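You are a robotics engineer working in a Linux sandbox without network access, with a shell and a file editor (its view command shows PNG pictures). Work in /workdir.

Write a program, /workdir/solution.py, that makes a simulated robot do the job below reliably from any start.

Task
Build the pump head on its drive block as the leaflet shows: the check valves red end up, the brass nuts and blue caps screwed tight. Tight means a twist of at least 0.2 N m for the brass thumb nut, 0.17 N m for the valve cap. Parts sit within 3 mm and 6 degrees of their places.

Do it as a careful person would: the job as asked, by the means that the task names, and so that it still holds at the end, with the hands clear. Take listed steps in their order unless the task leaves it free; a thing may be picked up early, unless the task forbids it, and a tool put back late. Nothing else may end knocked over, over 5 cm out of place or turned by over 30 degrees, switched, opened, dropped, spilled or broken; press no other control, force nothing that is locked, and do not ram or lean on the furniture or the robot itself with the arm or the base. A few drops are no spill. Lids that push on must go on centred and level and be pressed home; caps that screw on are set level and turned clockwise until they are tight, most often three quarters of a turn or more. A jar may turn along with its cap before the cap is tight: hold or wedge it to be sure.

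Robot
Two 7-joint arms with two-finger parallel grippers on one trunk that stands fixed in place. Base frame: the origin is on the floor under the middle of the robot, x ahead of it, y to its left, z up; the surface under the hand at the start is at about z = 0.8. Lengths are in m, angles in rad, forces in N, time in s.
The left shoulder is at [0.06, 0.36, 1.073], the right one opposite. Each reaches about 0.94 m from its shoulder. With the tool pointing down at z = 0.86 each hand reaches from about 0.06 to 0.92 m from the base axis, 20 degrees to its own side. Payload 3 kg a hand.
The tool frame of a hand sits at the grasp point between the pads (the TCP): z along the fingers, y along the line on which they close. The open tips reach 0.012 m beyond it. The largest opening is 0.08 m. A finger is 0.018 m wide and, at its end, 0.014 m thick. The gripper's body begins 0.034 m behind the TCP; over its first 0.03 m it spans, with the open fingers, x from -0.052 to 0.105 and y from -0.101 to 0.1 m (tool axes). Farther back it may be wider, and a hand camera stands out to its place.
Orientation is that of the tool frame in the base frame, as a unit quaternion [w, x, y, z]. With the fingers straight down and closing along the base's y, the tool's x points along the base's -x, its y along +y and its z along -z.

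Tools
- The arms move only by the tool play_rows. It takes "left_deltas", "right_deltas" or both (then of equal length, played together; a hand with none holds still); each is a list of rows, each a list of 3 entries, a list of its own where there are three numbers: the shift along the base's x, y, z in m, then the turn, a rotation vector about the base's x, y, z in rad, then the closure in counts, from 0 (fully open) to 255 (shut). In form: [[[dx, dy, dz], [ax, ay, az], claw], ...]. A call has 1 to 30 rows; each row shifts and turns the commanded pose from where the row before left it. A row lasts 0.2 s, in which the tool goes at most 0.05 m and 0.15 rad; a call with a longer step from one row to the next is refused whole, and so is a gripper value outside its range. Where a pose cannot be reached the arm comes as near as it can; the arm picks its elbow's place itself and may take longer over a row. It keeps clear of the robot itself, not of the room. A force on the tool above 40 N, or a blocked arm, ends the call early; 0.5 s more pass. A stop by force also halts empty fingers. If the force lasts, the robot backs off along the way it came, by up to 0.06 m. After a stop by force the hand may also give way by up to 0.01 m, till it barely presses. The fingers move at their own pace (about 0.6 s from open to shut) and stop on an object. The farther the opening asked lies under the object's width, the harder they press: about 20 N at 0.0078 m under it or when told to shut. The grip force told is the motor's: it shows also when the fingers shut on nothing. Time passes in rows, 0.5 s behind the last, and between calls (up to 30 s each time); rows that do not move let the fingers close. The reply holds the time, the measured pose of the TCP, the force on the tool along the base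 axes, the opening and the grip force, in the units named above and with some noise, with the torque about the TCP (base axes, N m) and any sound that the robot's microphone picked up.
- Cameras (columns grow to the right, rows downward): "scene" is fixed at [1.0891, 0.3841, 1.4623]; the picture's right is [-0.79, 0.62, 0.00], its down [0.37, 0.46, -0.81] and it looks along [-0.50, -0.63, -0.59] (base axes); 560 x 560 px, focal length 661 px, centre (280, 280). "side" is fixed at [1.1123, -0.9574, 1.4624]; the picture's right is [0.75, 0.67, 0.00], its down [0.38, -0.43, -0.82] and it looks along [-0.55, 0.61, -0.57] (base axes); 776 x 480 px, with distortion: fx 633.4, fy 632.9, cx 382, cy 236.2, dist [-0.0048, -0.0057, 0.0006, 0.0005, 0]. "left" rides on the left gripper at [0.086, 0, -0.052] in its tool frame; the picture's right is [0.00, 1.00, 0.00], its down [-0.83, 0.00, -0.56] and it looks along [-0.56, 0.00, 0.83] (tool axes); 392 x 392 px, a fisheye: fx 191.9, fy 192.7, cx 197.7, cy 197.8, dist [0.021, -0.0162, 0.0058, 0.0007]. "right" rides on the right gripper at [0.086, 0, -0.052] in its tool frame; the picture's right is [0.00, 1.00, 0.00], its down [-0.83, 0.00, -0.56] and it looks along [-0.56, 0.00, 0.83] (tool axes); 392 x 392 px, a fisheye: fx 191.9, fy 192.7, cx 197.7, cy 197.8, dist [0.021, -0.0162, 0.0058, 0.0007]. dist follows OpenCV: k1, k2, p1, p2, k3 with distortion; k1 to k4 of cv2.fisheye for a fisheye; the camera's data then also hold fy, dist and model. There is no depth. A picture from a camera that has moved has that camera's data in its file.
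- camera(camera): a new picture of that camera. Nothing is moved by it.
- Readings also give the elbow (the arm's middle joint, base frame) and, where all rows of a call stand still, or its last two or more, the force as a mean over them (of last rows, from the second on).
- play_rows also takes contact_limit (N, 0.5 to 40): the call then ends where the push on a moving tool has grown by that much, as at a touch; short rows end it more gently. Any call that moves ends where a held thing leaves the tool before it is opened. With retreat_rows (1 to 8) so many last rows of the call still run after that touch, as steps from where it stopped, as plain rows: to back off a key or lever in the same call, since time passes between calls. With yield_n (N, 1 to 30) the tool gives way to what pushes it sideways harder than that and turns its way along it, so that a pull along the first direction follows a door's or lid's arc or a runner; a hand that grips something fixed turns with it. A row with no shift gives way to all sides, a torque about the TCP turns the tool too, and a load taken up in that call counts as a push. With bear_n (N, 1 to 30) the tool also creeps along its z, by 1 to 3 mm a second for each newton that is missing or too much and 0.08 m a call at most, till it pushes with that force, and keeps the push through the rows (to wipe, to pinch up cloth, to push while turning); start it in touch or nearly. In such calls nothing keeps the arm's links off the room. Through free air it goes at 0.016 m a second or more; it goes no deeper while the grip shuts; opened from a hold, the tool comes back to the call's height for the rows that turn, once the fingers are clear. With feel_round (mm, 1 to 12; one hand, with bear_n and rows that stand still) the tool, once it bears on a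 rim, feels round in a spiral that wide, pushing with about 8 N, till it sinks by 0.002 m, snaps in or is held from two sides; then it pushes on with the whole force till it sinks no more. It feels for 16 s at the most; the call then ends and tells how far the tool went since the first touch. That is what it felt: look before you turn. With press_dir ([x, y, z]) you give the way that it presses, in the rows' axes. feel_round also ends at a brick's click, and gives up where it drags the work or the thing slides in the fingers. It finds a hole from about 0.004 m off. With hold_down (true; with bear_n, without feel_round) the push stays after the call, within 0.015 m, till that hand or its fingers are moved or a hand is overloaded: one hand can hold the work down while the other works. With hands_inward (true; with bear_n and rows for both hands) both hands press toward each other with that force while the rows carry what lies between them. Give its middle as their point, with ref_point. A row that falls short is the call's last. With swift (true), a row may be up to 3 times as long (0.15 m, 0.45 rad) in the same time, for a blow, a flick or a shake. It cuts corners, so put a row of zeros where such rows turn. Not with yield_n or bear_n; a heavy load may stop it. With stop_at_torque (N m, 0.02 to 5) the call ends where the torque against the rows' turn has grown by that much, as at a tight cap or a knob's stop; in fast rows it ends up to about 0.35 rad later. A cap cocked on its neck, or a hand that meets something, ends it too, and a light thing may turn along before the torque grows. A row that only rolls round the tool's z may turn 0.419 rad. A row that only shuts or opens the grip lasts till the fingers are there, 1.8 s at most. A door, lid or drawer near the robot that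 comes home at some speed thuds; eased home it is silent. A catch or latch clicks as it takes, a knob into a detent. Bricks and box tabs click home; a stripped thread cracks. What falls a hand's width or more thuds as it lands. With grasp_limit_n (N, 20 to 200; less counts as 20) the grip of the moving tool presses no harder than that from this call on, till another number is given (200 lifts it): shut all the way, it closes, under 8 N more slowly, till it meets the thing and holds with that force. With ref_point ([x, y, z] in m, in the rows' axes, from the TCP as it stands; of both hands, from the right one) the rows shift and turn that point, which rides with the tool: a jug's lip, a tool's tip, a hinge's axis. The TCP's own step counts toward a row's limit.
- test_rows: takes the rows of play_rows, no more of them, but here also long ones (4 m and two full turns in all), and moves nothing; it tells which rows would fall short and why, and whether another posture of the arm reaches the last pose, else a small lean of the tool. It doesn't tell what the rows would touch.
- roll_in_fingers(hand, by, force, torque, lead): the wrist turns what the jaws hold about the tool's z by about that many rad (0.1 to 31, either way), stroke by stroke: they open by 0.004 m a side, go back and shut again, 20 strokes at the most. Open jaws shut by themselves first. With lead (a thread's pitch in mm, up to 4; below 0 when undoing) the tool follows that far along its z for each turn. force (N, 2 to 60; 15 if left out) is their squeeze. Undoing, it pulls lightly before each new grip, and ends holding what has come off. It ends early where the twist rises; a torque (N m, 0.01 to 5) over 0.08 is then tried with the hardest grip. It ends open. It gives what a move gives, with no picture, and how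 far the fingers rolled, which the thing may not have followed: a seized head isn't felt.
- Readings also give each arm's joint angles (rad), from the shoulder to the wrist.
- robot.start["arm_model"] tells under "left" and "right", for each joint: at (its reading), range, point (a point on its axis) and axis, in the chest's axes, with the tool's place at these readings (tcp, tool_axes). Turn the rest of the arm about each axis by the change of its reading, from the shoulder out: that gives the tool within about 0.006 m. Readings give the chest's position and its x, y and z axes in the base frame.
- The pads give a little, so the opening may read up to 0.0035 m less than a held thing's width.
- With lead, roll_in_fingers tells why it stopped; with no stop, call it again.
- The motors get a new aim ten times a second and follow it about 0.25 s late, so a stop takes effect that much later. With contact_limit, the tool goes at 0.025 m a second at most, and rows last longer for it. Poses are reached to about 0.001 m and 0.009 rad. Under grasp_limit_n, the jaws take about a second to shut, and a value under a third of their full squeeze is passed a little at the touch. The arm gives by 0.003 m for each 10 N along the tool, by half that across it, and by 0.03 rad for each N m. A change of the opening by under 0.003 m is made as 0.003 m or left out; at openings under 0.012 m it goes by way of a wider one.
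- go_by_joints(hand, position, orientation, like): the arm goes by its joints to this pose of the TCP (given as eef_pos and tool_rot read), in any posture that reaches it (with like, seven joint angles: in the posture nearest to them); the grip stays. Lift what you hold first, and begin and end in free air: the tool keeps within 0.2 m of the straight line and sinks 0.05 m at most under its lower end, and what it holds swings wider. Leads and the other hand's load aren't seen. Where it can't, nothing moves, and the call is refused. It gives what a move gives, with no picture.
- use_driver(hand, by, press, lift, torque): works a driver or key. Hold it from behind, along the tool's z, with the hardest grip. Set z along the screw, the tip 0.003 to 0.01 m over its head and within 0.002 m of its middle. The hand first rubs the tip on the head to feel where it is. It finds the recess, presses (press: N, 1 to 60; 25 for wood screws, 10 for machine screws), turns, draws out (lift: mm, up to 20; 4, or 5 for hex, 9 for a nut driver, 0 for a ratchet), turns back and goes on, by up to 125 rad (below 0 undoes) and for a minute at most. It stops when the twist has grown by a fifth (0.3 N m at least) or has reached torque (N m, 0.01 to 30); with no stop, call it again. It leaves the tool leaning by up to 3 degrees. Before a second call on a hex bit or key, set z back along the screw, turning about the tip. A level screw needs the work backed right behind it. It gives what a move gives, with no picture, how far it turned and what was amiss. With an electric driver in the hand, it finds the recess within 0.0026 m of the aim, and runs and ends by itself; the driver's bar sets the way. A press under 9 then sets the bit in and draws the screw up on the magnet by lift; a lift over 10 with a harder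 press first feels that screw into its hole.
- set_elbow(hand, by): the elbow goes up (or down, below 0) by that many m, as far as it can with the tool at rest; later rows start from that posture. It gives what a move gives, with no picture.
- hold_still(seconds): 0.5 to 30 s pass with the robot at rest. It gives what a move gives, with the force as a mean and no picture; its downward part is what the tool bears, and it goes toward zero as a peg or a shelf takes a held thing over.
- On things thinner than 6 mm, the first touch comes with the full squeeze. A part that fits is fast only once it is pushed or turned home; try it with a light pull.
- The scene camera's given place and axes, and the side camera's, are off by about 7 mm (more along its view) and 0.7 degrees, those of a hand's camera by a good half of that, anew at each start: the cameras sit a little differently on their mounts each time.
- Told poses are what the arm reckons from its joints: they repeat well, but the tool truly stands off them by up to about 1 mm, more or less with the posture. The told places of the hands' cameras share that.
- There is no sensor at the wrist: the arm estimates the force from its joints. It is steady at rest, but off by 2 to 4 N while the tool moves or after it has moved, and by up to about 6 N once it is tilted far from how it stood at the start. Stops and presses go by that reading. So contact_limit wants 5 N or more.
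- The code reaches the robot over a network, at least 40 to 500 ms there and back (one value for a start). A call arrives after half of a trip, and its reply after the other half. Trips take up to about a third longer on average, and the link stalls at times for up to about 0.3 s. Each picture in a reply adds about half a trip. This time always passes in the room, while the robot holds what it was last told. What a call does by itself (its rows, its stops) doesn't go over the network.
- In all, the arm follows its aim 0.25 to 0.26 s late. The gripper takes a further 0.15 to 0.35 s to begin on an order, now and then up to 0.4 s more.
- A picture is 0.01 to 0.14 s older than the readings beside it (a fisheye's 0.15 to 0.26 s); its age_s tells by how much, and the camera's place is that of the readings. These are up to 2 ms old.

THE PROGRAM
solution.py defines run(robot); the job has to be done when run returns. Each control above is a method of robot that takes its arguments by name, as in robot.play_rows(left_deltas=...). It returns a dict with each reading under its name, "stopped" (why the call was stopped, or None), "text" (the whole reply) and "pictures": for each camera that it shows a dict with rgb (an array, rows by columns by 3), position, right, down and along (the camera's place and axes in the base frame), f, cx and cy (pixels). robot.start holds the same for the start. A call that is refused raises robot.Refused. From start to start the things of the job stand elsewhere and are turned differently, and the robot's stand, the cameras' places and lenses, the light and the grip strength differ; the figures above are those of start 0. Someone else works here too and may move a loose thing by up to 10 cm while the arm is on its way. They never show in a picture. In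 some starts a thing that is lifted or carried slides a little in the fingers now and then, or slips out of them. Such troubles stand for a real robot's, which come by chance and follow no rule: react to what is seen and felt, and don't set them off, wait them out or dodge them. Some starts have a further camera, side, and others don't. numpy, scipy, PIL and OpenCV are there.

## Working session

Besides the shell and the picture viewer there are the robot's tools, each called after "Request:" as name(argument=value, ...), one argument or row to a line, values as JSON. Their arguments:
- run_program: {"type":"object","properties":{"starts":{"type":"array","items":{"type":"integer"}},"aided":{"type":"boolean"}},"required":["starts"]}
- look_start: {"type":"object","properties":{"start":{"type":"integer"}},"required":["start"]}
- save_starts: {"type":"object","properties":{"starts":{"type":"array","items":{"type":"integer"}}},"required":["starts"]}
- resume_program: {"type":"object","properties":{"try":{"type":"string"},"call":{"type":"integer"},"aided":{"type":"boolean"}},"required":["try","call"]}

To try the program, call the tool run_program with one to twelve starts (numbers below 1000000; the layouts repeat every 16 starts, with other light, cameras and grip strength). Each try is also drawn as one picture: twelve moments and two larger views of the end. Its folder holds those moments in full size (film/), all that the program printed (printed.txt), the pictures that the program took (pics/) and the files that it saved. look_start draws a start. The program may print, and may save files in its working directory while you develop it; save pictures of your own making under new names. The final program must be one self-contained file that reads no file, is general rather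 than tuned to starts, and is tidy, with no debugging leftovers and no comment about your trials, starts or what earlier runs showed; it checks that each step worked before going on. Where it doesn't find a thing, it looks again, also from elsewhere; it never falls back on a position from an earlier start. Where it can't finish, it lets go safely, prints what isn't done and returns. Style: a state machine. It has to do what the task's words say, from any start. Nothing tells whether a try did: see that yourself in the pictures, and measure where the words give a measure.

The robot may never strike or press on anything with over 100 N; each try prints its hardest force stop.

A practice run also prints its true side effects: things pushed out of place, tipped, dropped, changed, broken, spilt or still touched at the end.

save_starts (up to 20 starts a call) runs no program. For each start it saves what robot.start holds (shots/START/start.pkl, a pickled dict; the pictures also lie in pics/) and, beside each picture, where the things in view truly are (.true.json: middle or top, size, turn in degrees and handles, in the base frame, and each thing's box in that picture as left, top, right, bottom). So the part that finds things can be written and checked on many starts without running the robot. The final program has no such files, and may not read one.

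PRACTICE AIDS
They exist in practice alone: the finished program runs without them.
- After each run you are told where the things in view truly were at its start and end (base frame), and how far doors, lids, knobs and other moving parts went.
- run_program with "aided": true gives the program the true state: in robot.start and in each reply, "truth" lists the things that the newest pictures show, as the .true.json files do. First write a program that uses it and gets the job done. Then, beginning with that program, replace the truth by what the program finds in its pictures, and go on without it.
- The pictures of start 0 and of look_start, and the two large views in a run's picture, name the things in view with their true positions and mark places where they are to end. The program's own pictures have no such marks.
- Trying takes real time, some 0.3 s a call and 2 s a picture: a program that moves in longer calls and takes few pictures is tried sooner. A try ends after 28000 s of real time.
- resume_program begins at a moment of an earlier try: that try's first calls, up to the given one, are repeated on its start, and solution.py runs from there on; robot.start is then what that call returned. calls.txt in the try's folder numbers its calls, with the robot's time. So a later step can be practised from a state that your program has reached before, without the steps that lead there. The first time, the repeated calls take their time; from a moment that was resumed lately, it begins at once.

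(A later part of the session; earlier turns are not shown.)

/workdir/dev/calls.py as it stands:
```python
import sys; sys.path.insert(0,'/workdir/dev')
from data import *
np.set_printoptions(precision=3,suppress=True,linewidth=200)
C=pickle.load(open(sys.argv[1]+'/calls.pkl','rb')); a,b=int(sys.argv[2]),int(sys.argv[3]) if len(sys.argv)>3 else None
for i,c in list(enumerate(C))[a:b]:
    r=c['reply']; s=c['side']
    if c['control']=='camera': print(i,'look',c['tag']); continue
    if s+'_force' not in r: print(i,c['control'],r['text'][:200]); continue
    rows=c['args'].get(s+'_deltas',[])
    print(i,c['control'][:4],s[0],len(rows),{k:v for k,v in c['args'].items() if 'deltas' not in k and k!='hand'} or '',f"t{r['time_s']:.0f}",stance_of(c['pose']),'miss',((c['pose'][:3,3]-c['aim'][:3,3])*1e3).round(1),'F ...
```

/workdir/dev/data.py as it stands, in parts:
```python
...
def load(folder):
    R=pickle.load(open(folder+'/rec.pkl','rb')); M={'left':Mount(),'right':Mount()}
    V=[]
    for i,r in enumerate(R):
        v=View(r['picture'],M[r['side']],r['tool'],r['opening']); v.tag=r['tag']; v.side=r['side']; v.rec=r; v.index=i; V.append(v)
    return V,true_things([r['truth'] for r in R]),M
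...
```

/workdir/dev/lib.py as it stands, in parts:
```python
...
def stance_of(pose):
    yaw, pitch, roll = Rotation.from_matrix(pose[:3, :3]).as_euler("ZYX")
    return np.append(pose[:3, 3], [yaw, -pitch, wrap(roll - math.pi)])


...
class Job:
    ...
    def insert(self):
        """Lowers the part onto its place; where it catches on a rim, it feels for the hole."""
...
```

```bash
cd /workdir && export OMP_NUM_THREADS=1; python3 - <<'E'
import pickle,numpy as np
C=pickle.load(open('runs/020_start0/calls.pkl','rb'))
L=[];R=[]
for i,c in enumerate(C):
    r=c['reply']
    if 'left_ft_torque' in r:
        L.append(r['left_ft_torque']+r['left_force'])
        if 28<i<76: print(i,c['control'],len(c['args'].get('right_deltas',[])),r.get('right_force'),r.get('right_ft_torque'),r.get('left_ft_torque'),[k for k in r if 'mean' in k])
print(np.mean(L,0),np.std(L,0))
print(C[42]['reply']['text'])
print(C[43]['reply']['text'])
E
```

```text
30 play_rows 3 [2.4, -0.2, 8.3] [-0.15, 0.23, -0.17] [0.0, 0.31, -0.14] ['left_mean force', 'right_mean force']
32 roll_in_fingers 0 [2.3, -1.2, 0.2] [0.09, 0.24, 0.17] [0.07, 0.38, -0.1] ['left_mean force', 'right_mean force']
33 roll_in_fingers 0 [1.4, -0.3, 1.9] [-0.07, 0.03, 0.02] [0.03, 0.28, -0.1] ['left_mean force', 'right_mean force']
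34 roll_in_fingers 0 [1.6, 0.4, -0.3] [-0.19, 0.04, -0.18] [0.0, 0.28, -0.06] ['left_mean force', 'right_mean force']
35 roll_in_fingers 0 [1.3, -0.2, -0.4] [-0.13, 0.1, 0.03] [-0.05, 0.24, -0.1] ['left_mean force', 'right_mean force']
36 roll_in_fingers 0 [1.7, -1.4, -1.8] [0.05, 0.27, 0.04] [0.0, 0.12, -0.04] ['left_mean force', 'right_mean force']
37 roll_in_fingers 0 [0.8, -1.0, -1.9] [-0.02, 0.06, -0.04] [-0.19, 0.11, -0.11] ['left_mean force', 'right_mean force']
38 roll_in_fingers 0 [0.5, -1.2, -0.6] [0.06, -0.02, -0.05] [-0.21, 0.09, -0.11] ['left_mean force', 'right_mean force']
39 play_rows 1 [0.4, -1.2, -0.6] [0.06, -0.03, -0.04] [-0.2, 0.09, -0.11] ['left_mean force', 'right_mean force']
40 play_rows 3 [1.4, 0.0, 0.6] [-0.26, 0.07, -0.05] [-0.19, 0.07, -0.1] []
41 play_rows 1 [1.9, 0.4, 0.1] [-0.25, 0.09, -0.13] [-0.2, 0.08, -0.1] ['left_mean force', 'right_mean force']
42 play_rows 1 [1.8, 0.3, 0.1] [-0.25, 0.09, -0.13] [-0.2, 0.08, -0.1] ['left_mean force', 'right_mean force']
43 play_rows 20 [0.2, -0.4, 0.5] [-0.15, 0.01, 0.01] [-0.2, 0.1, -0.1] []
44 play_rows 1 [0.5, -0.6, 0.4] [-0.12, 0.0, -0.06] [-0.21, 0.09, -0.09] ['left_mean force', 'right_mean force']
45 play_rows 4 [0.5, -0.4, 0.1] [-0.32, 0.0, -0.24] [-0.21, 0.08, -0.1] ['left_mean force', 'right_mean force']
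47 play_rows 1 [0.6, -0.3, 0.1] [-0.33, -0.01, -0.22] [-0.21, 0.08, -0.1] ['left_mean force', 'right_mean force']
48 play_rows 15 [1.1, 2.0, -0.3] [-0.31, 0.16, 0.13] [-0.22, 0.07, -0.08] []
49 play_rows 1 [1.2, 2.0, -0.2] [-0.33, 0.18, 0.13] [-0.21, 0.09, -0.09] ['left_mean force', 'right_mean force']
50 play_rows 1 [1.2, 2.0, -0.2] [-0.32, 0.18, 0.14] [-0.22, 0.09, -0.09] ['left_mean force', 'right_mean force']
51 play_rows 6 [-1.2, -0.1, 14.0] [-0.31, 0.43, 0.17] [-0.21, 0.06, -0.07] ['left_mean force', 'right_mean force']
52 play_rows 18 [-2.5, -1.9, 14.6] [-0.26, 0.06, 0.13] [-0.23, 0.04, -0.08] []
53 play_rows 3 [0.3, -0.9, -0.5] [0.0, -0.1, -0.2] [-0.21, 0.0, -0.04] ['left_mean force', 'right_mean force']
54 play_rows 1 [0.5, -0.7, -0.7] [-0.01, 0.06, -0.26] [-0.2, 0.01, -0.04] ['left_mean force', 'right_mean force']
55 play_rows 9 [2.0, -0.9, -0.8] [0.0, 0.26, 0.13] [-0.21, 0.01, -0.04] []
56 play_rows 1 [2.0, -0.8, -0.8] [0.0, 0.26, 0.13] [-0.21, 0.0, -0.03] ['left_mean force', 'right_mean force']
57 play_rows 2 [0.5, 0.1, 1.3] [0.01, 0.06, -0.03] [-0.11, -0.02, -0.07] []
58 play_rows 2 [0.6, -1.6, 1.0] [-0.12, 0.09, 0.22] [-0.08, -0.03, -0.04] []
59 play_rows 2 [0.8, -0.4, 0.3] [-0.08, -0.13, -0.05] [-0.1, -0.02, -0.03] []
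60 play_rows 1 [0.7, -0.5, 0.3] [-0.08, -0.14, -0.04] [-0.08, -0.02, -0.03] ['left_mean force', 'right_mean force']
61 play_rows 6 [-6.2, -2.3, 21.4] [0.02, 0.27, 0.08] [-0.14, 0.01, -0.05] ['left_mean force', 'right_mean force']
62 play_rows 18 [-6.9, -6.8, 21.0] [-0.05, 0.2, 0.05] [-0.11, -0.02, -0.01] []
63 play_rows 3 [1.6, -3.1, 5.1] [-0.27, 0.05, 0.09] [0.0, 0.11, -0.02] ['left_mean force', 'right_mean force']
64 play_rows 1 [-0.5, -0.4, 0.0] [-0.13, 0.05, 0.05] [0.0, 0.11, -0.02] ['left_mean force', 'right_mean force']
65 play_rows 9 [0.5, 0.6, 0.1] [-0.09, -0.09, -0.09] [-0.14, 0.11, -0.02] []
66 play_rows 1 [0.5, 0.6, -0.1] [-0.08, -0.09, -0.07] [-0.13, 0.12, -0.02] ['left_mean force', 'right_mean force']
67 play_rows 2 [0.2, -0.6, -1.0] [-0.1, -0.01, -0.04] [-0.1, 0.13, -0.01] []
68 play_rows 2 [0.7, -1.1, -0.8] [-0.13, -0.06, 0.0] [-0.06, 0.11, -0.04] []
69 play_rows 2 [1.5, -0.4, 0.3] [-0.21, 0.12, 0.26] [-0.06, 0.12, -0.04] []
70 play_rows 1 [1.5, -0.5, 0.2] [-0.19, 0.12, 0.26] [-0.05, 0.11, -0.04] ['left_mean force', 'right_mean force']
71 play_rows 6 [-6.9, -3.7, 29.6] [-0.11, 0.41, 0.23] [-0.07, 0.13, -0.06] ['left_mean force', 'right_mean force']
72 play_rows 18 [-7.0, -2.0, 29.3] [-0.22, 0.2, 0.06] [-0.11, 0.11, -0.06] []
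73 play_rows 3 [0.3, -1.4, 12.2] [-0.25, 0.0, -0.13] [-0.19, 0.21, -0.04] ['left_mean force', 'right_mean force']
74 play_rows 5 [0.9, 0.0, -1.0] [-0.14, -0.01, -0.17] [-0.09, 0.17, 0.01] ['left_mean force', 'right_mean force']
75 play_rows 1 [1.2, 0.2, -0.9] [-0.11, 0.1, -0.09] [-0.08, 0.16, 0.01] ['left_mean force', 'right_mean force']
[-0.09378788  0.1369697  -0.06090909  0.16060606 -0.39090909  0.4969697 ] [0.09169722 0.09291524 0.03926319 0.61147581 0.43335452 0.59185627]
time_s: 1031.0
left_eef_pos: [0.4196, 0.5482, 1.1789]
left_tool_rot: [0.001, -0.001, 1.0, -0.001]
left_force: [0.1, 0.1, 0.9]
left_mean force: [0.09, 0.12, 0.94]
left_ft_torque: [-0.2, 0.08, -0.1]
left_grip_width: 0.08
left_gripper_force: 0.1
left_joint angles: [-2.454, 0.846, 2.306, 2.239, -0.588, 1.553, 0.068]
left_elbow: [-0.056, 0.5339, 1.3241]
right_eef_pos: [0.6195, -0.304, 0.9291]
right_tool_rot: [0.001, -0.53, 0.848, 0.0]
right_force: [1.8, 0.3, 0.1]
right_mean force: [1.88, 0.39, 0.14]
right_ft_torque: [-0.25, 0.09, -0.13]
right_grip_width: 0.0226
right_gripper_force: 20.1
right_joint angles: [-0.077, 0.234, 0.18, 2.164, -0.061, 0.744, -0.976]
right_elbow: [0.2131, -0.357, 1.3619]
right joints allow a turn about the tool's z of: [3.142, -2.793]
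chest position: [-0.0001, 0.0001, 1.0731]
chest axes: [[1.0, 0.0, 0.0], [0.0, 1.0, 0.0], [0.0, 0.0, 1.0]]
time_s: 1035.8
left_eef_pos: [0.4196, 0.5482, 1.1789]
left_tool_rot: [0.001, 0.0, 1.0, -0.001]
left_force: [0.1, 0.1, 0.9]
left_ft_torque: [-0.2, 0.1, -0.1]
left_grip_width: 0.08
left_gripper_force: 0.0
left_joint angles: [-2.454, 0.846, 2.306, 2.239, -0.588, 1.553, 0.068]
left_elbow: [-0.056, 0.5339, 1.3241]
right_eef_pos: [0.6193, -0.3045, 0.929]
right_tool_rot: [0.002, 0.428, 0.904, -0.001]
right_force: [0.2, -0.4, 0.5]
right_ft_torque: [-0.15, 0.01, 0.01]
right_grip_width: 0.0226
right_gripper_force: 19.4
right_joint angles: [0.145, 0.23, -0.045, 2.166, 0.009, 0.744, 0.977]
right_elbow: [0.2111, -0.342, 1.362]
right joints allow a turn about the tool's z of: [1.222, -4.712]
chest position: [-0.0001, 0.0001, 1.0731]
chest axes: [[1.0, 0.0, 0.0], [0.0, 1.0, 0.0], [0.0, 0.0, 1.0]]
```

```bash
cd /workdir && export OMP_NUM_THREADS=1; python3 dev/calls.py runs/020_start0 84 200 q | cut -c1-260; python3 - <<'E'
import pickle,numpy as np,json,glob
C=pickle.load(open('runs/020_start0/calls.pkl','rb'))
print(C[-1]['reply']['text'][-500:])
s=pickle.load(open('shots/0/start.pkl','rb'))
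print(s['arm_model'])
for n in range(16):
    s=pickle.load(open(f'shots/{n}/start.pkl','rb'))
    T=[t for f in glob.glob(f'shots/{n}/pics/*.true.json') for t in json.load(open(f))['things']]
    b=[t for t in T if 'block' in t['name']][0]
    print(n,b['centre'],b['yaw'],b['foot_top_z'],s['chest position'],s['left_eef_pos'],s['right_eef_pos'],list(s['pictures']))
E
```

```text
2, -0.0376, 0.8638]
right_tool_rot: [-0.004, -0.379, 0.925, -0.002]
right_force: [1.7, -1.2, 0.5]
right_mean force: [1.14, -0.97, 0.09]
right_ft_torque: [-0.16, 0.27, 0.12]
right_grip_width: 0.08
right_gripper_force: 0.0
right_joint angles: [0.323, 0.977, 0.176, 1.101, -0.169, 1.084, -0.274]
right_elbow: [0.3471, -0.248, 1.1821]
right joints allow a turn about the tool's z of: [2.618, -3.491]
chest position: [0.0001, 0.0001, 1.0733]
chest axes: [[1.0, 0.0, 0.0], [0.0, 1.0, 0.0], [0.0, 0.0, 1.0]]
{'left': {'at': [0.28903, 0.21712, 0.06946, 1.77692, -0.01606, 1.1479, 0.36268], 'range': [[-2.86234, 2.86234], [-1.72788, 1.72788], [-2.86234, 2.86234], [0.10472, 3.03687], [-2.86234, 2.86234], [-0.57596, 3.12414], [-3.64774, 2.07694]], 'point': [[0.06, 0.36, 0.0], [0.06, 0.36, 0.0], [0.1253, 0.3406, 0.3086], [0.2007, 0.3122, 0.2908], [0.5601, 0.1769, 0.2085], [0.5601, 0.1769, 0.2085], [0.6423, 0.1456, 0.1015]], 'axis': [[0.0, 0.0, -1.0], [0.285, 0.9585, 0.0], [-0.2065, 0.0614, -0.9765], [0.3492, 0.9369, -0.0149], [-0.8524, 0.3242, 0.4103], [0.3554, 0.9347, -0.0003], [0.0, 0.0003, 1.0]], 'slides': [False, False, False, False, False, False, False], 'tcp': [0.6423, 0.1456, 0.0015], 'tool_axes': [[-1.0, 0.0006, 0.0], [0.0006, 1.0, -0.0003], [0.0, -0.0003, -1.0]]}, 'right': {'at': [-0.15376, -0.47857, -0.00646, 2.43788, -0.00297, 1.18246, -0.15813], 'range': [[-2.86234, 2.86234], [-1.72788, 1.72788], [-2.86234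, 2.86234], [0.10472, 3.03687], [-2.86234, 2.86234], [-0.57596, 3.12414], [-3.64774, 2.07694]], 'point': [[0.06, -0.36, 0.0], [0.06, -0.36, 0.0], [-0.0838, -0.3377, 0.2805], [-0.0115, -0.3494, 0.3185], [0.3702, -0.4107, 0.2494], [0.3702, -0.4107, 0.2494], [0.4571, -0.4245, 0.1424]], 'axis': [[0.0, 0.0, 1.0], [0.1532, 0.9882, 0.0], [-0.4551, 0.0706, 0.8876], [0.1588, 0.9873, 0.003], [0.9139, -0.1459, -0.3788], [0.1577, 0.9875, 0.0002], [-0.0002, 0.0003, -1.0]], 'slides': [False, False, False, False, False, False, False], 'tcp': [0.4571, -0.4245, 0.0424], 'tool_axes': [[-1.0, 0.0003, 0.0002], [0.0003, 1.0, 0.0003], [-0.0002, 0.0003, -1.0]]}}
0 [0.619, -0.279, 0.852] 94.0 [0.8, 0.905] [-0.0001, 0.0001, 1.0731] [0.6422, 0.1456, 1.0746] [0.4569, -0.4245, 1.1153] ['scene', 'right', 'left', 'side']
1 [0.665, -0.298, 0.852] -67.0 [0.8, 0.905] [0.0, 0.0, 1.0729] [0.5124, 0.0897, 1.152] [0.6043, -0.333, 1.1434] ['scene', 'right', 'left', 'side']
2 [0.662, -0.306, 0.852] 89.0 [0.8, 0.905] [-0.0, 0.0001, 1.0727] [0.4846, 0.0251, 1.1049] [0.4702, -0.3844, 1.0822] ['scene', 'right', 'left', 'side']
3 [0.653, -0.193, 0.852] 108.0 [0.8, 0.905] [-0.0001, 0.0001, 1.0729] [0.6611, 0.1917, 1.0861] [0.5462, -0.2681, 1.0942] ['scene', 'right', 'left', 'side']
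4 [0.555, -0.261, 0.852] -91.0 [0.8, 0.905] [0.0001, -0.0, 1.0731] [0.6173, 0.1061, 1.0556] [0.4095, -0.3328, 1.1102] ['scene', 'right', 'left', 'side']
5 [0.67, -0.13, 0.852] 90.0 [0.8, 0.905] [-0.0001, -0.0002, 1.0731] [0.5996, 0.218, 1.0669] [0.4623, -0.2328, 1.0825] ['scene', 'right', 'left', 'side']
6 [0.724, 0.131, 0.852] -90.0 [0.8, 0.905] [0.0001, 0.0, 1.0729] [0.4797, 0.2646, 1.1349] [0.6202, -0.2137, 1.1011] ['scene', 'right', 'left', 'side']
7 [0.727, -0.25, 0.852] -166.0 [0.8, 0.905] [-0.0002, 0.0002, 1.0731] [0.528, 0.1761, 1.0913] [0.4775, -0.2882, 1.0867] ['scene', 'right', 'left', 'side']
8 [0.586, -0.167, 0.852] 53.0 [0.8, 0.905] [-0.0001, -0.0, 1.0727] [0.5241, 0.1823, 1.1278] [0.4555, -0.2443, 1.1594] ['scene', 'right', 'left', 'side']
9 [0.713, -0.225, 0.852] -116.0 [0.8, 0.905] [0.0, 0.0001, 1.0731] [0.5656, 0.1583, 1.0968] [0.5805, -0.3261, 1.0921] ['scene', 'right', 'left', 'side']
10 [0.688, -0.203, 0.852] 176.0 [0.8, 0.905] [0.0, -0.0, 1.0732] [0.5312, 0.1291, 1.1085] [0.5346, -0.361, 1.158] ['scene', 'right', 'left', 'side']
11 [0.544, -0.11, 0.852] 4.0 [0.8, 0.905] [-0.0002, 0.0001, 1.0731] [0.6663, 0.184, 1.0979] [0.576, -0.3818, 1.1258] ['scene', 'right', 'left', 'side']
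12 [0.677, -0.166, 0.852] -65.0 [0.8, 0.905] [-0.0, -0.0, 1.073] [0.6482, 0.1661, 1.151] [0.57, -0.3526, 1.1278] ['scene', 'right', 'left', 'side']
13 [0.601, -0.089, 0.852] 142.0 [0.8, 0.905] [0.0001, -0.0002, 1.073] [0.5303, 0.2251, 1.1132] [0.5848, -0.2233, 1.1254] ['scene', 'right', 'left', 'side']
14 [0.682, -0.243, 0.852] 105.0 [0.8, 0.905] [0.0, 0.0001, 1.0729] [0.4833, 0.0382, 1.1268] [0.5064, -0.3625, 1.1324] ['scene', 'right', 'left', 'side']
15 [0.791, -0.375, 0.852] -26.0 [0.8, 0.905] [0.0002, 0.0, 1.073] [0.3319, 0.0514, 1.1342] [0.5308, -0.3527, 1.1322] ['scene', 'right', 'left', 'side']
```

```bash
cd /workdir && export OMP_NUM_THREADS=1; for r in 008_start0 008_start5 007_start6; do echo $r; python3 - $r <<'E'
import pickle,numpy as np,sys
sys.path.insert(0,'dev'); from lib import *
np.set_printoptions(precision=2,suppress=True,linewidth=200)
R=pickle.load(open('runs/'+sys.argv[1]+'/rec.pkl','rb'))
for r in R: print(r['side'][0],r['tag'],round(r['time']),stance_of(r['tool']),np.array(r['q']))
E
done | head -80
```

```text
008_start0
l high 10 [0.52 0.5  1.14 3.14 0.3  0.  ] [ 0.03 -0.07 -0.29  1.93 -0.09  1.57 -0.24]
l high 13 [0.52 0.15 1.14 3.14 0.3  0.  ] [0.32 0.   0.07 1.85 0.11 1.57 0.37]
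l high 16 [ 0.72  0.22  1.14 -1.57  0.3  -0.  ] [ 0.22  0.35 -0.11  1.45  0.35  1.32  1.61]
l high 20 [ 0.72  0.57  1.14 -1.57  0.3  -0.  ] [-0.22  0.56 -0.26  1.1   0.41  1.62  1.12]
r high 25 [ 0.52 -0.5   1.14  3.14  0.3  -0.  ] [-0.18 -0.07 -0.08  1.93 -0.08  1.57 -0.25]
r high 28 [ 0.52 -0.15  1.14  3.14  0.3   0.  ] [0.13 0.   0.26 1.85 0.11 1.57 0.37]
r high 32 [ 0.72 -0.22  1.14  1.57  0.3   0.  ] [0.08 0.35 0.07 1.46 0.29 1.31 1.64]
r high 35 [ 0.72 -0.57  1.14  1.57  0.3   0.  ] [-0.32  0.55 -0.11  1.11  0.33  1.61  1.15]
l cal 44 [ 0.62 -0.29  0.99  1.5  -0.5   0.  ] [ 0.69  1.05  0.25  0.79  0.18  1.   -0.93]
l cal 47 [ 0.63 -0.29  0.99  2.29 -0.5  -0.  ] [ 0.91  0.9  -0.09  1.07  0.1   0.67 -0.04]
l cal 49 [ 0.63 -0.28  0.99  3.08 -0.5   0.  ] [ 1.1   1.07 -0.44  0.79  0.    0.98  0.88]
l cal 58 [ 0.56 -0.21  0.97 -0.86 -0.    0.01] [ 0.56  0.87  0.48  1.1  -0.39  1.25 -2.98]
l cal 60 [ 0.58 -0.24  0.96 -0.85  0.5   0.  ] [ 0.52  0.74  0.41  1.5  -0.5   0.48 -2.84]
l cal 62 [ 0.58 -0.2   0.94 -1.11  0.    0.  ] [ 0.53  0.91  0.5   1.11 -0.41  1.21 -3.26]
l cal 68 [ 0.59 -0.25  0.96  2.29 -0.3   0.  ] [ 0.89  0.77 -0.04  1.28  0.04  0.78 -0.02]
l low 71 [0.52 0.05 0.96 2.29 0.3  0.01] [ 0.7   0.31 -0.1   1.9  -0.04  1.23 -0.23]
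l low 74 [0.7  0.05 0.96 2.29 0.3  0.  ] [ 0.57  0.87 -0.15  0.98  0.    1.57 -0.4 ]
l low 77 [0.8  0.06 0.96 0.71 0.3  0.  ] [ 0.43  0.88  0.02  1.04 -0.33  1.11 -1.85]
l low 80 [ 0.8   0.28  0.96  0.72  0.3  -0.  ] [ 0.16  0.6  -0.03  1.54 -0.29  0.82 -2.1 ]
l low 82 [ 0.61  0.29  0.96  0.72  0.3  -0.  ] [ 0.2   0.09 -0.03  2.31 -0.42  0.59 -1.92]
l low 84 [0.43 0.29 0.96 0.72 0.3  0.  ] [ 0.24 -0.42  0.01  2.86 -0.46  0.58 -1.8 ]
l low 87 [0.47 0.51 0.96 0.71 0.3  0.  ] [ 0.04 -0.27 -0.44  2.74 -0.54  0.41 -2.36]
l low 90 [0.73 0.51 0.96 0.71 0.3  0.  ] [ 0.08  0.43 -0.31  1.87 -0.04  0.59 -2.58]
r cal 98 [ 0.62 -0.28  0.94 -1.43  0.   -0.  ] [ 0.15  0.21 -0.01  2.14 -0.    0.78 -1.57]
r cal 102 [ 0.62 -0.28  0.94 -3.    0.    0.  ] [ 0.29  0.21 -0.15  2.15  0.04  0.78 -0.03]
r cal 105 [ 0.62 -0.28  0.94  1.71 -0.    0.  ] [ 0.44  0.23 -0.29  2.14  0.09  0.79  1.51]
r cal 114 [ 0.62 -0.28  0.94  0.14  0.01 -0.  ] [-0.03  0.23  0.17  2.14 -0.06  0.78 -3.1 ]
r cal 120 [ 0.58 -0.29  0.96  0.14  0.6   0.01] [-0.37  0.03  0.54  2.66  0.14 -0.14 -3.27]
r cal 125 [ 0.58 -0.3   0.96 -0.39  0.64 -0.06] [ 1.67  0.38 -1.55  2.57 -0.55  0.06 -1.97]
r cal 130 [ 0.57 -0.28  0.97 -3.   -0.3  -0.  ] [ 1.36 -0.07 -1.23  2.51 -0.18  0.36  0.13]
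r low 133 [ 0.55 -0.09  0.97 -3.    0.3   0.  ] [ 1.28  0.45 -0.9   1.89  0.44  1.29  0.04]
r low 136 [ 0.73 -0.09  0.97 -3.    0.3   0.  ] [ 0.69  1.02 -0.7   0.87  0.6   1.7   0.03]
r low 140 [ 0.84 -0.17  0.97  1.45  0.3  -0.  ] [ 0.53  1.09 -0.78  0.86  0.98  1.37  1.59]
r low 143 [ 0.84 -0.4   0.97  1.45  0.3  -0.  ] [ 0.26  1.05 -0.79  0.92  0.98  1.46  1.29]
r low 145 [ 0.65 -0.4   0.97  1.45  0.3   0.  ] [ 0.84  0.51 -1.08  1.97  0.85  1.12  1.04]
r low 148 [ 0.52 -0.38  0.97  2.24  0.3  -0.  ] [ 1.15  0.   -1.27  2.33  0.25  1.03  0.64]
r low 150 [ 0.56 -0.61  0.97  2.24  0.3  -0.  ] [ 0.41  0.55 -1.05  1.87  0.56  1.34  0.04]
r low 153 [ 0.77 -0.63  0.96  1.45  0.3   0.  ] [-0.04  1.05 -0.82  0.92  0.95  1.56  0.99]
008_start5
l high 10 [ 0.52  0.5   1.14 -3.14  0.3  -0.  ] [-0.04 -0.07 -0.22  1.93 -0.09  1.57 -0.24]
l high 14 [ 0.52  0.15  1.14 -3.14  0.3  -0.  ] [0.26 0.   0.13 1.85 0.11 1.57 0.37]
l high 18 [ 0.72  0.22  1.14 -1.57  0.3  -0.  ] [ 0.18  0.35 -0.05  1.45  0.33  1.32  1.62]
l high 21 [ 0.72  0.57  1.14 -1.57  0.3  -0.  ] [-0.25  0.56 -0.21  1.1   0.38  1.62  1.13]
r high 27 [ 0.52 -0.5   1.14  3.14  0.3   0.  ] [ 0.01 -0.07 -0.27  1.93 -0.09  1.57 -0.24]
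r high 31 [ 0.52 -0.15  1.14  3.14  0.3   0.  ] [0.3  0.   0.09 1.85 0.11 1.57 0.37]
r high 35 [ 0.72 -0.22  1.14  1.57  0.3   0.  ] [ 0.21  0.35 -0.09  1.45  0.34  1.33  1.62]
r high 38 [ 0.72 -0.57  1.14  1.57  0.3   0.  ] [-0.23  0.56 -0.25  1.1   0.4   1.62  1.12]
l cal 47 [ 0.67 -0.13  0.94  0.9   0.    0.  ] [ 0.56  0.94  0.21  0.96 -0.18  1.25 -1.5 ]
l cal 51 [ 0.67 -0.13  0.94  2.46  0.    0.  ] [ 0.68  0.92 -0.01  0.99  0.01  1.23 -0.01]
l cal 55 [ 0.67 -0.13  0.94 -2.24  0.    0.  ] [ 0.83  0.95 -0.28  0.97  0.24  1.25  1.49]
l cal 64 [ 0.67 -0.13  0.94 -0.68 -0.    0.  ] [ 0.45  1.    0.45  0.92 -0.39  1.3  -3.  ]
l cal 67 [ 0.63 -0.1   0.96 -0.67  0.5  -0.  ] [ 0.29  0.54  0.4   1.83 -0.49  0.34 -2.8 ]
l cal 77 [ 0.72 -0.06  0.94 -2.25 -0.    0.  ] [ 0.74  1.   -0.33  0.91  0.29  1.27  1.36]
l cal 81 [ 0.63 -0.1   0.96  2.47 -0.3  -0.  ] [ 0.76  0.55 -0.1   1.67  0.08  0.63 -0.04]
l low 84 [0.53 0.06 0.96 2.47 0.3  0.  ] [ 0.7   0.32 -0.13  1.88  0.01  1.24 -0.11]
l low 86 [0.71 0.06 0.96 2.47 0.3  0.  ] [ 0.54  0.92 -0.17  0.9   0.06  1.62 -0.26]
l low 90 [0.81 0.05 0.96 0.89 0.3  0.  ] [ 0.48  1.05 -0.05  0.73 -0.26  1.3  -1.72]
l low 93 [0.81 0.28 0.96 0.9  0.3  0.  ] [ 0.23  0.67 -0.1   1.42 -0.25  0.92 -1.94]
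l low 95 [ 0.62  0.28  0.96  0.9   0.3  -0.  ] [ 0.3   0.14 -0.11  2.23 -0.41  0.67 -1.74]
l low 98 [ 0.44  0.28  0.96  0.9   0.3  -0.  ] [ 0.37 -0.36 -0.09  2.78 -0.52  0.66 -1.56]
l low 100 [0.48 0.51 0.96 0.9  0.3  0.  ] [ 0.14 -0.25 -0.49  2.69 -0.61  0.48 -2.09]
l low 104 [0.74 0.51 0.96 0.9  0.3  0.  ] [ 0.14  0.47 -0.35  1.81 -0.07  0.66 -2.36]
r cal 112 [ 0.67 -0.13  0.94 -1.21  0.    0.  ] [ 0.39  0.45 -0.04  1.79  0.02  0.9  -1.58]
r cal 116 [ 0.67 -0.13  0.94 -2.78 -0.   -0.  ] [ 0.62  0.45 -0.29  1.8   0.16  0.9  -0.1 ]
r cal 120 [ 0.67 -0.13  0.94  1.93  0.    0.  ] [ 0.84  0.51 -0.54  1.79  0.32  0.93  1.38]
r cal 130 [ 0.67 -0.13  0.94  0.36  0.   -0.  ] [ 0.17  0.46  0.21  1.78 -0.12  0.91 -3.07]
r cal 132 [ 0.62 -0.13  0.96  0.09  0.5   0.  ] [ 0.37  0.18 -0.03  2.31 -0.59  0.2  -2.33]
r cal 141 [ 0.7  -0.21  0.94  1.93  0.    0.  ] [ 0.7   0.53 -0.54  1.77  0.33  0.94  1.24]
r cal 145 [ 0.63 -0.15  0.97 -2.78 -0.3   0.  ] [ 0.67  0.2  -0.31  2.22  0.12  0.43 -0.08]
r low 148 [ 0.54 -0.08  0.96 -2.79  0.3   0.  ] [ 0.74  0.32 -0.24  1.89  0.12  1.24  0.09]
r low 150 [ 0.72 -0.08  0.96 -2.79  0.3   0.  ] [ 0.53  0.94 -0.25  0.87  0.2   1.65 -0.02]
r low 156 [ 0.84 -0.17  0.96  1.41  0.3  -0.  ] [ 0.42  0.96 -0.45  0.96  0.69  1.24  1.68]
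r low 159 [ 0.84 -0.4   0.96  1.41  0.3  -0.  ] [ 0.15  0.93 -0.49  1.01  0.71  1.33  1.38]
r low 161 [ 0.65 -0.4   0.96  1.41  0.3  -0.  ] [ 0.47  0.3  -0.63  2.03  0.6   0.95  1.22]
r low 164 [ 0.53 -0.37  0.96  2.45  0.3   0.  ] [ 0.47  0.05 -0.56  2.27  0.22  1.09  0.48]
r low 167 [ 0.57 -0.6   0.96  2.45  0.3   0.  ] [ 0.16  0.41 -0.7   1.86  0.32  1.28  0.02]
r low 170 [ 0.77 -0.63  0.96  1.4   0.3  -0.  ] [-0.1   0.94 -0.6   1.03  0.77  1.45  1.06]
007_start6
l high 10 [ 0.52  0.5   1.14 -3.14  0.3  -0.  ] [-0.06 -0.07 -0.2   1.93 -0.09  1.57 -0.24]
```

```bash
cd /workdir && export OMP_NUM_THREADS=1; python3 dev/calls.py runs/020_start0 74 200 q | cut -c1-260; python3 - <<'E'
import pickle,numpy as np,json,glob
C=pickle.load(open('runs/020_start0/calls.pkl','rb'))
print(len(C)); print([l for l in C[-1]['reply']['text'].splitlines() if not l.startswith('left_')]); print(np.array([r[0]+r[1] for r in C[-1]['args']['right_deltas']]).round(3))
E
```

```text
74 play r 5  t1090 [ 0.619 -0.304  0.966  3.064  0.004 -0.004] miss [ -0.8  -0.5 -14.2] F [0.9, 0.0, -1.0] w 0.0134 q [0.1  0.17 0.   2.14 0.   0.84 0.17] 
75 play r 1  t1091 [ 0.619 -0.304  0.966  3.058  0.004 -0.004] miss [ -0.8  -0.5 -14.3] F [1.2, 0.2, -0.9] w 0.08 q [0.1  0.17 0.   2.14 0.   0.84 0.18] 
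76 play r 11  t1094 [ 0.759 -0.038  0.864 -2.364  0.009  0.001] miss [ -1.4  -1.  -15.2] F [1.7, -1.2, 0.5] w 0.08 q [ 0.32  0.98  0.18  1.1  -0.17  1.08 -0.27] 
77
['time_s: 1094.3', 'right_eef_pos: [0.7592, -0.0376, 0.8638]', 'right_tool_rot: [-0.004, -0.379, 0.925, -0.002]', 'right_force: [1.7, -1.2, 0.5]', 'right_mean force: [1.14, -0.97, 0.09]', 'right_ft_torque: [-0.16, 0.27, 0.12]', 'right_grip_width: 0.08', 'right_gripper_force: 0.0', 'right_joint angles: [0.323, 0.977, 0.176, 1.101, -0.169, 1.084, -0.274]', 'right_elbow: [0.3471, -0.248, 1.1821]', "right joints allow a turn about the tool's z of: [2.618, -3.491]", 'chest position: [0.0001, 0.0001, 1.0733]', 'chest axes: [[1.0, 0.0, 0.0], [0.0, 1.0, 0.0], [0.0, 0.0, 1.0]]']
[[ 0.018  0.033 -0.013 -0.     0.     0.108]
 [ 0.018  0.033 -0.013 -0.     0.     0.108]
 [ 0.018  0.033 -0.013 -0.     0.     0.108]
 [ 0.018  0.033 -0.013 -0.     0.     0.108]
 [ 0.018  0.033 -0.013 -0.     0.     0.108]
 [ 0.018  0.033 -0.013 -0.     0.     0.108]
 [ 0.018  0.033 -0.013 -0.     0.     0.108]
 [ 0.018  0.033 -0.013 -0.     0.     0.108]
 [ 0.    -0.     0.     0.     0.     0.   ]
 [ 0.     0.     0.     0.     0.     0.   ]
 [ 0.     0.     0.     0.     0.     0.   ]]
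```

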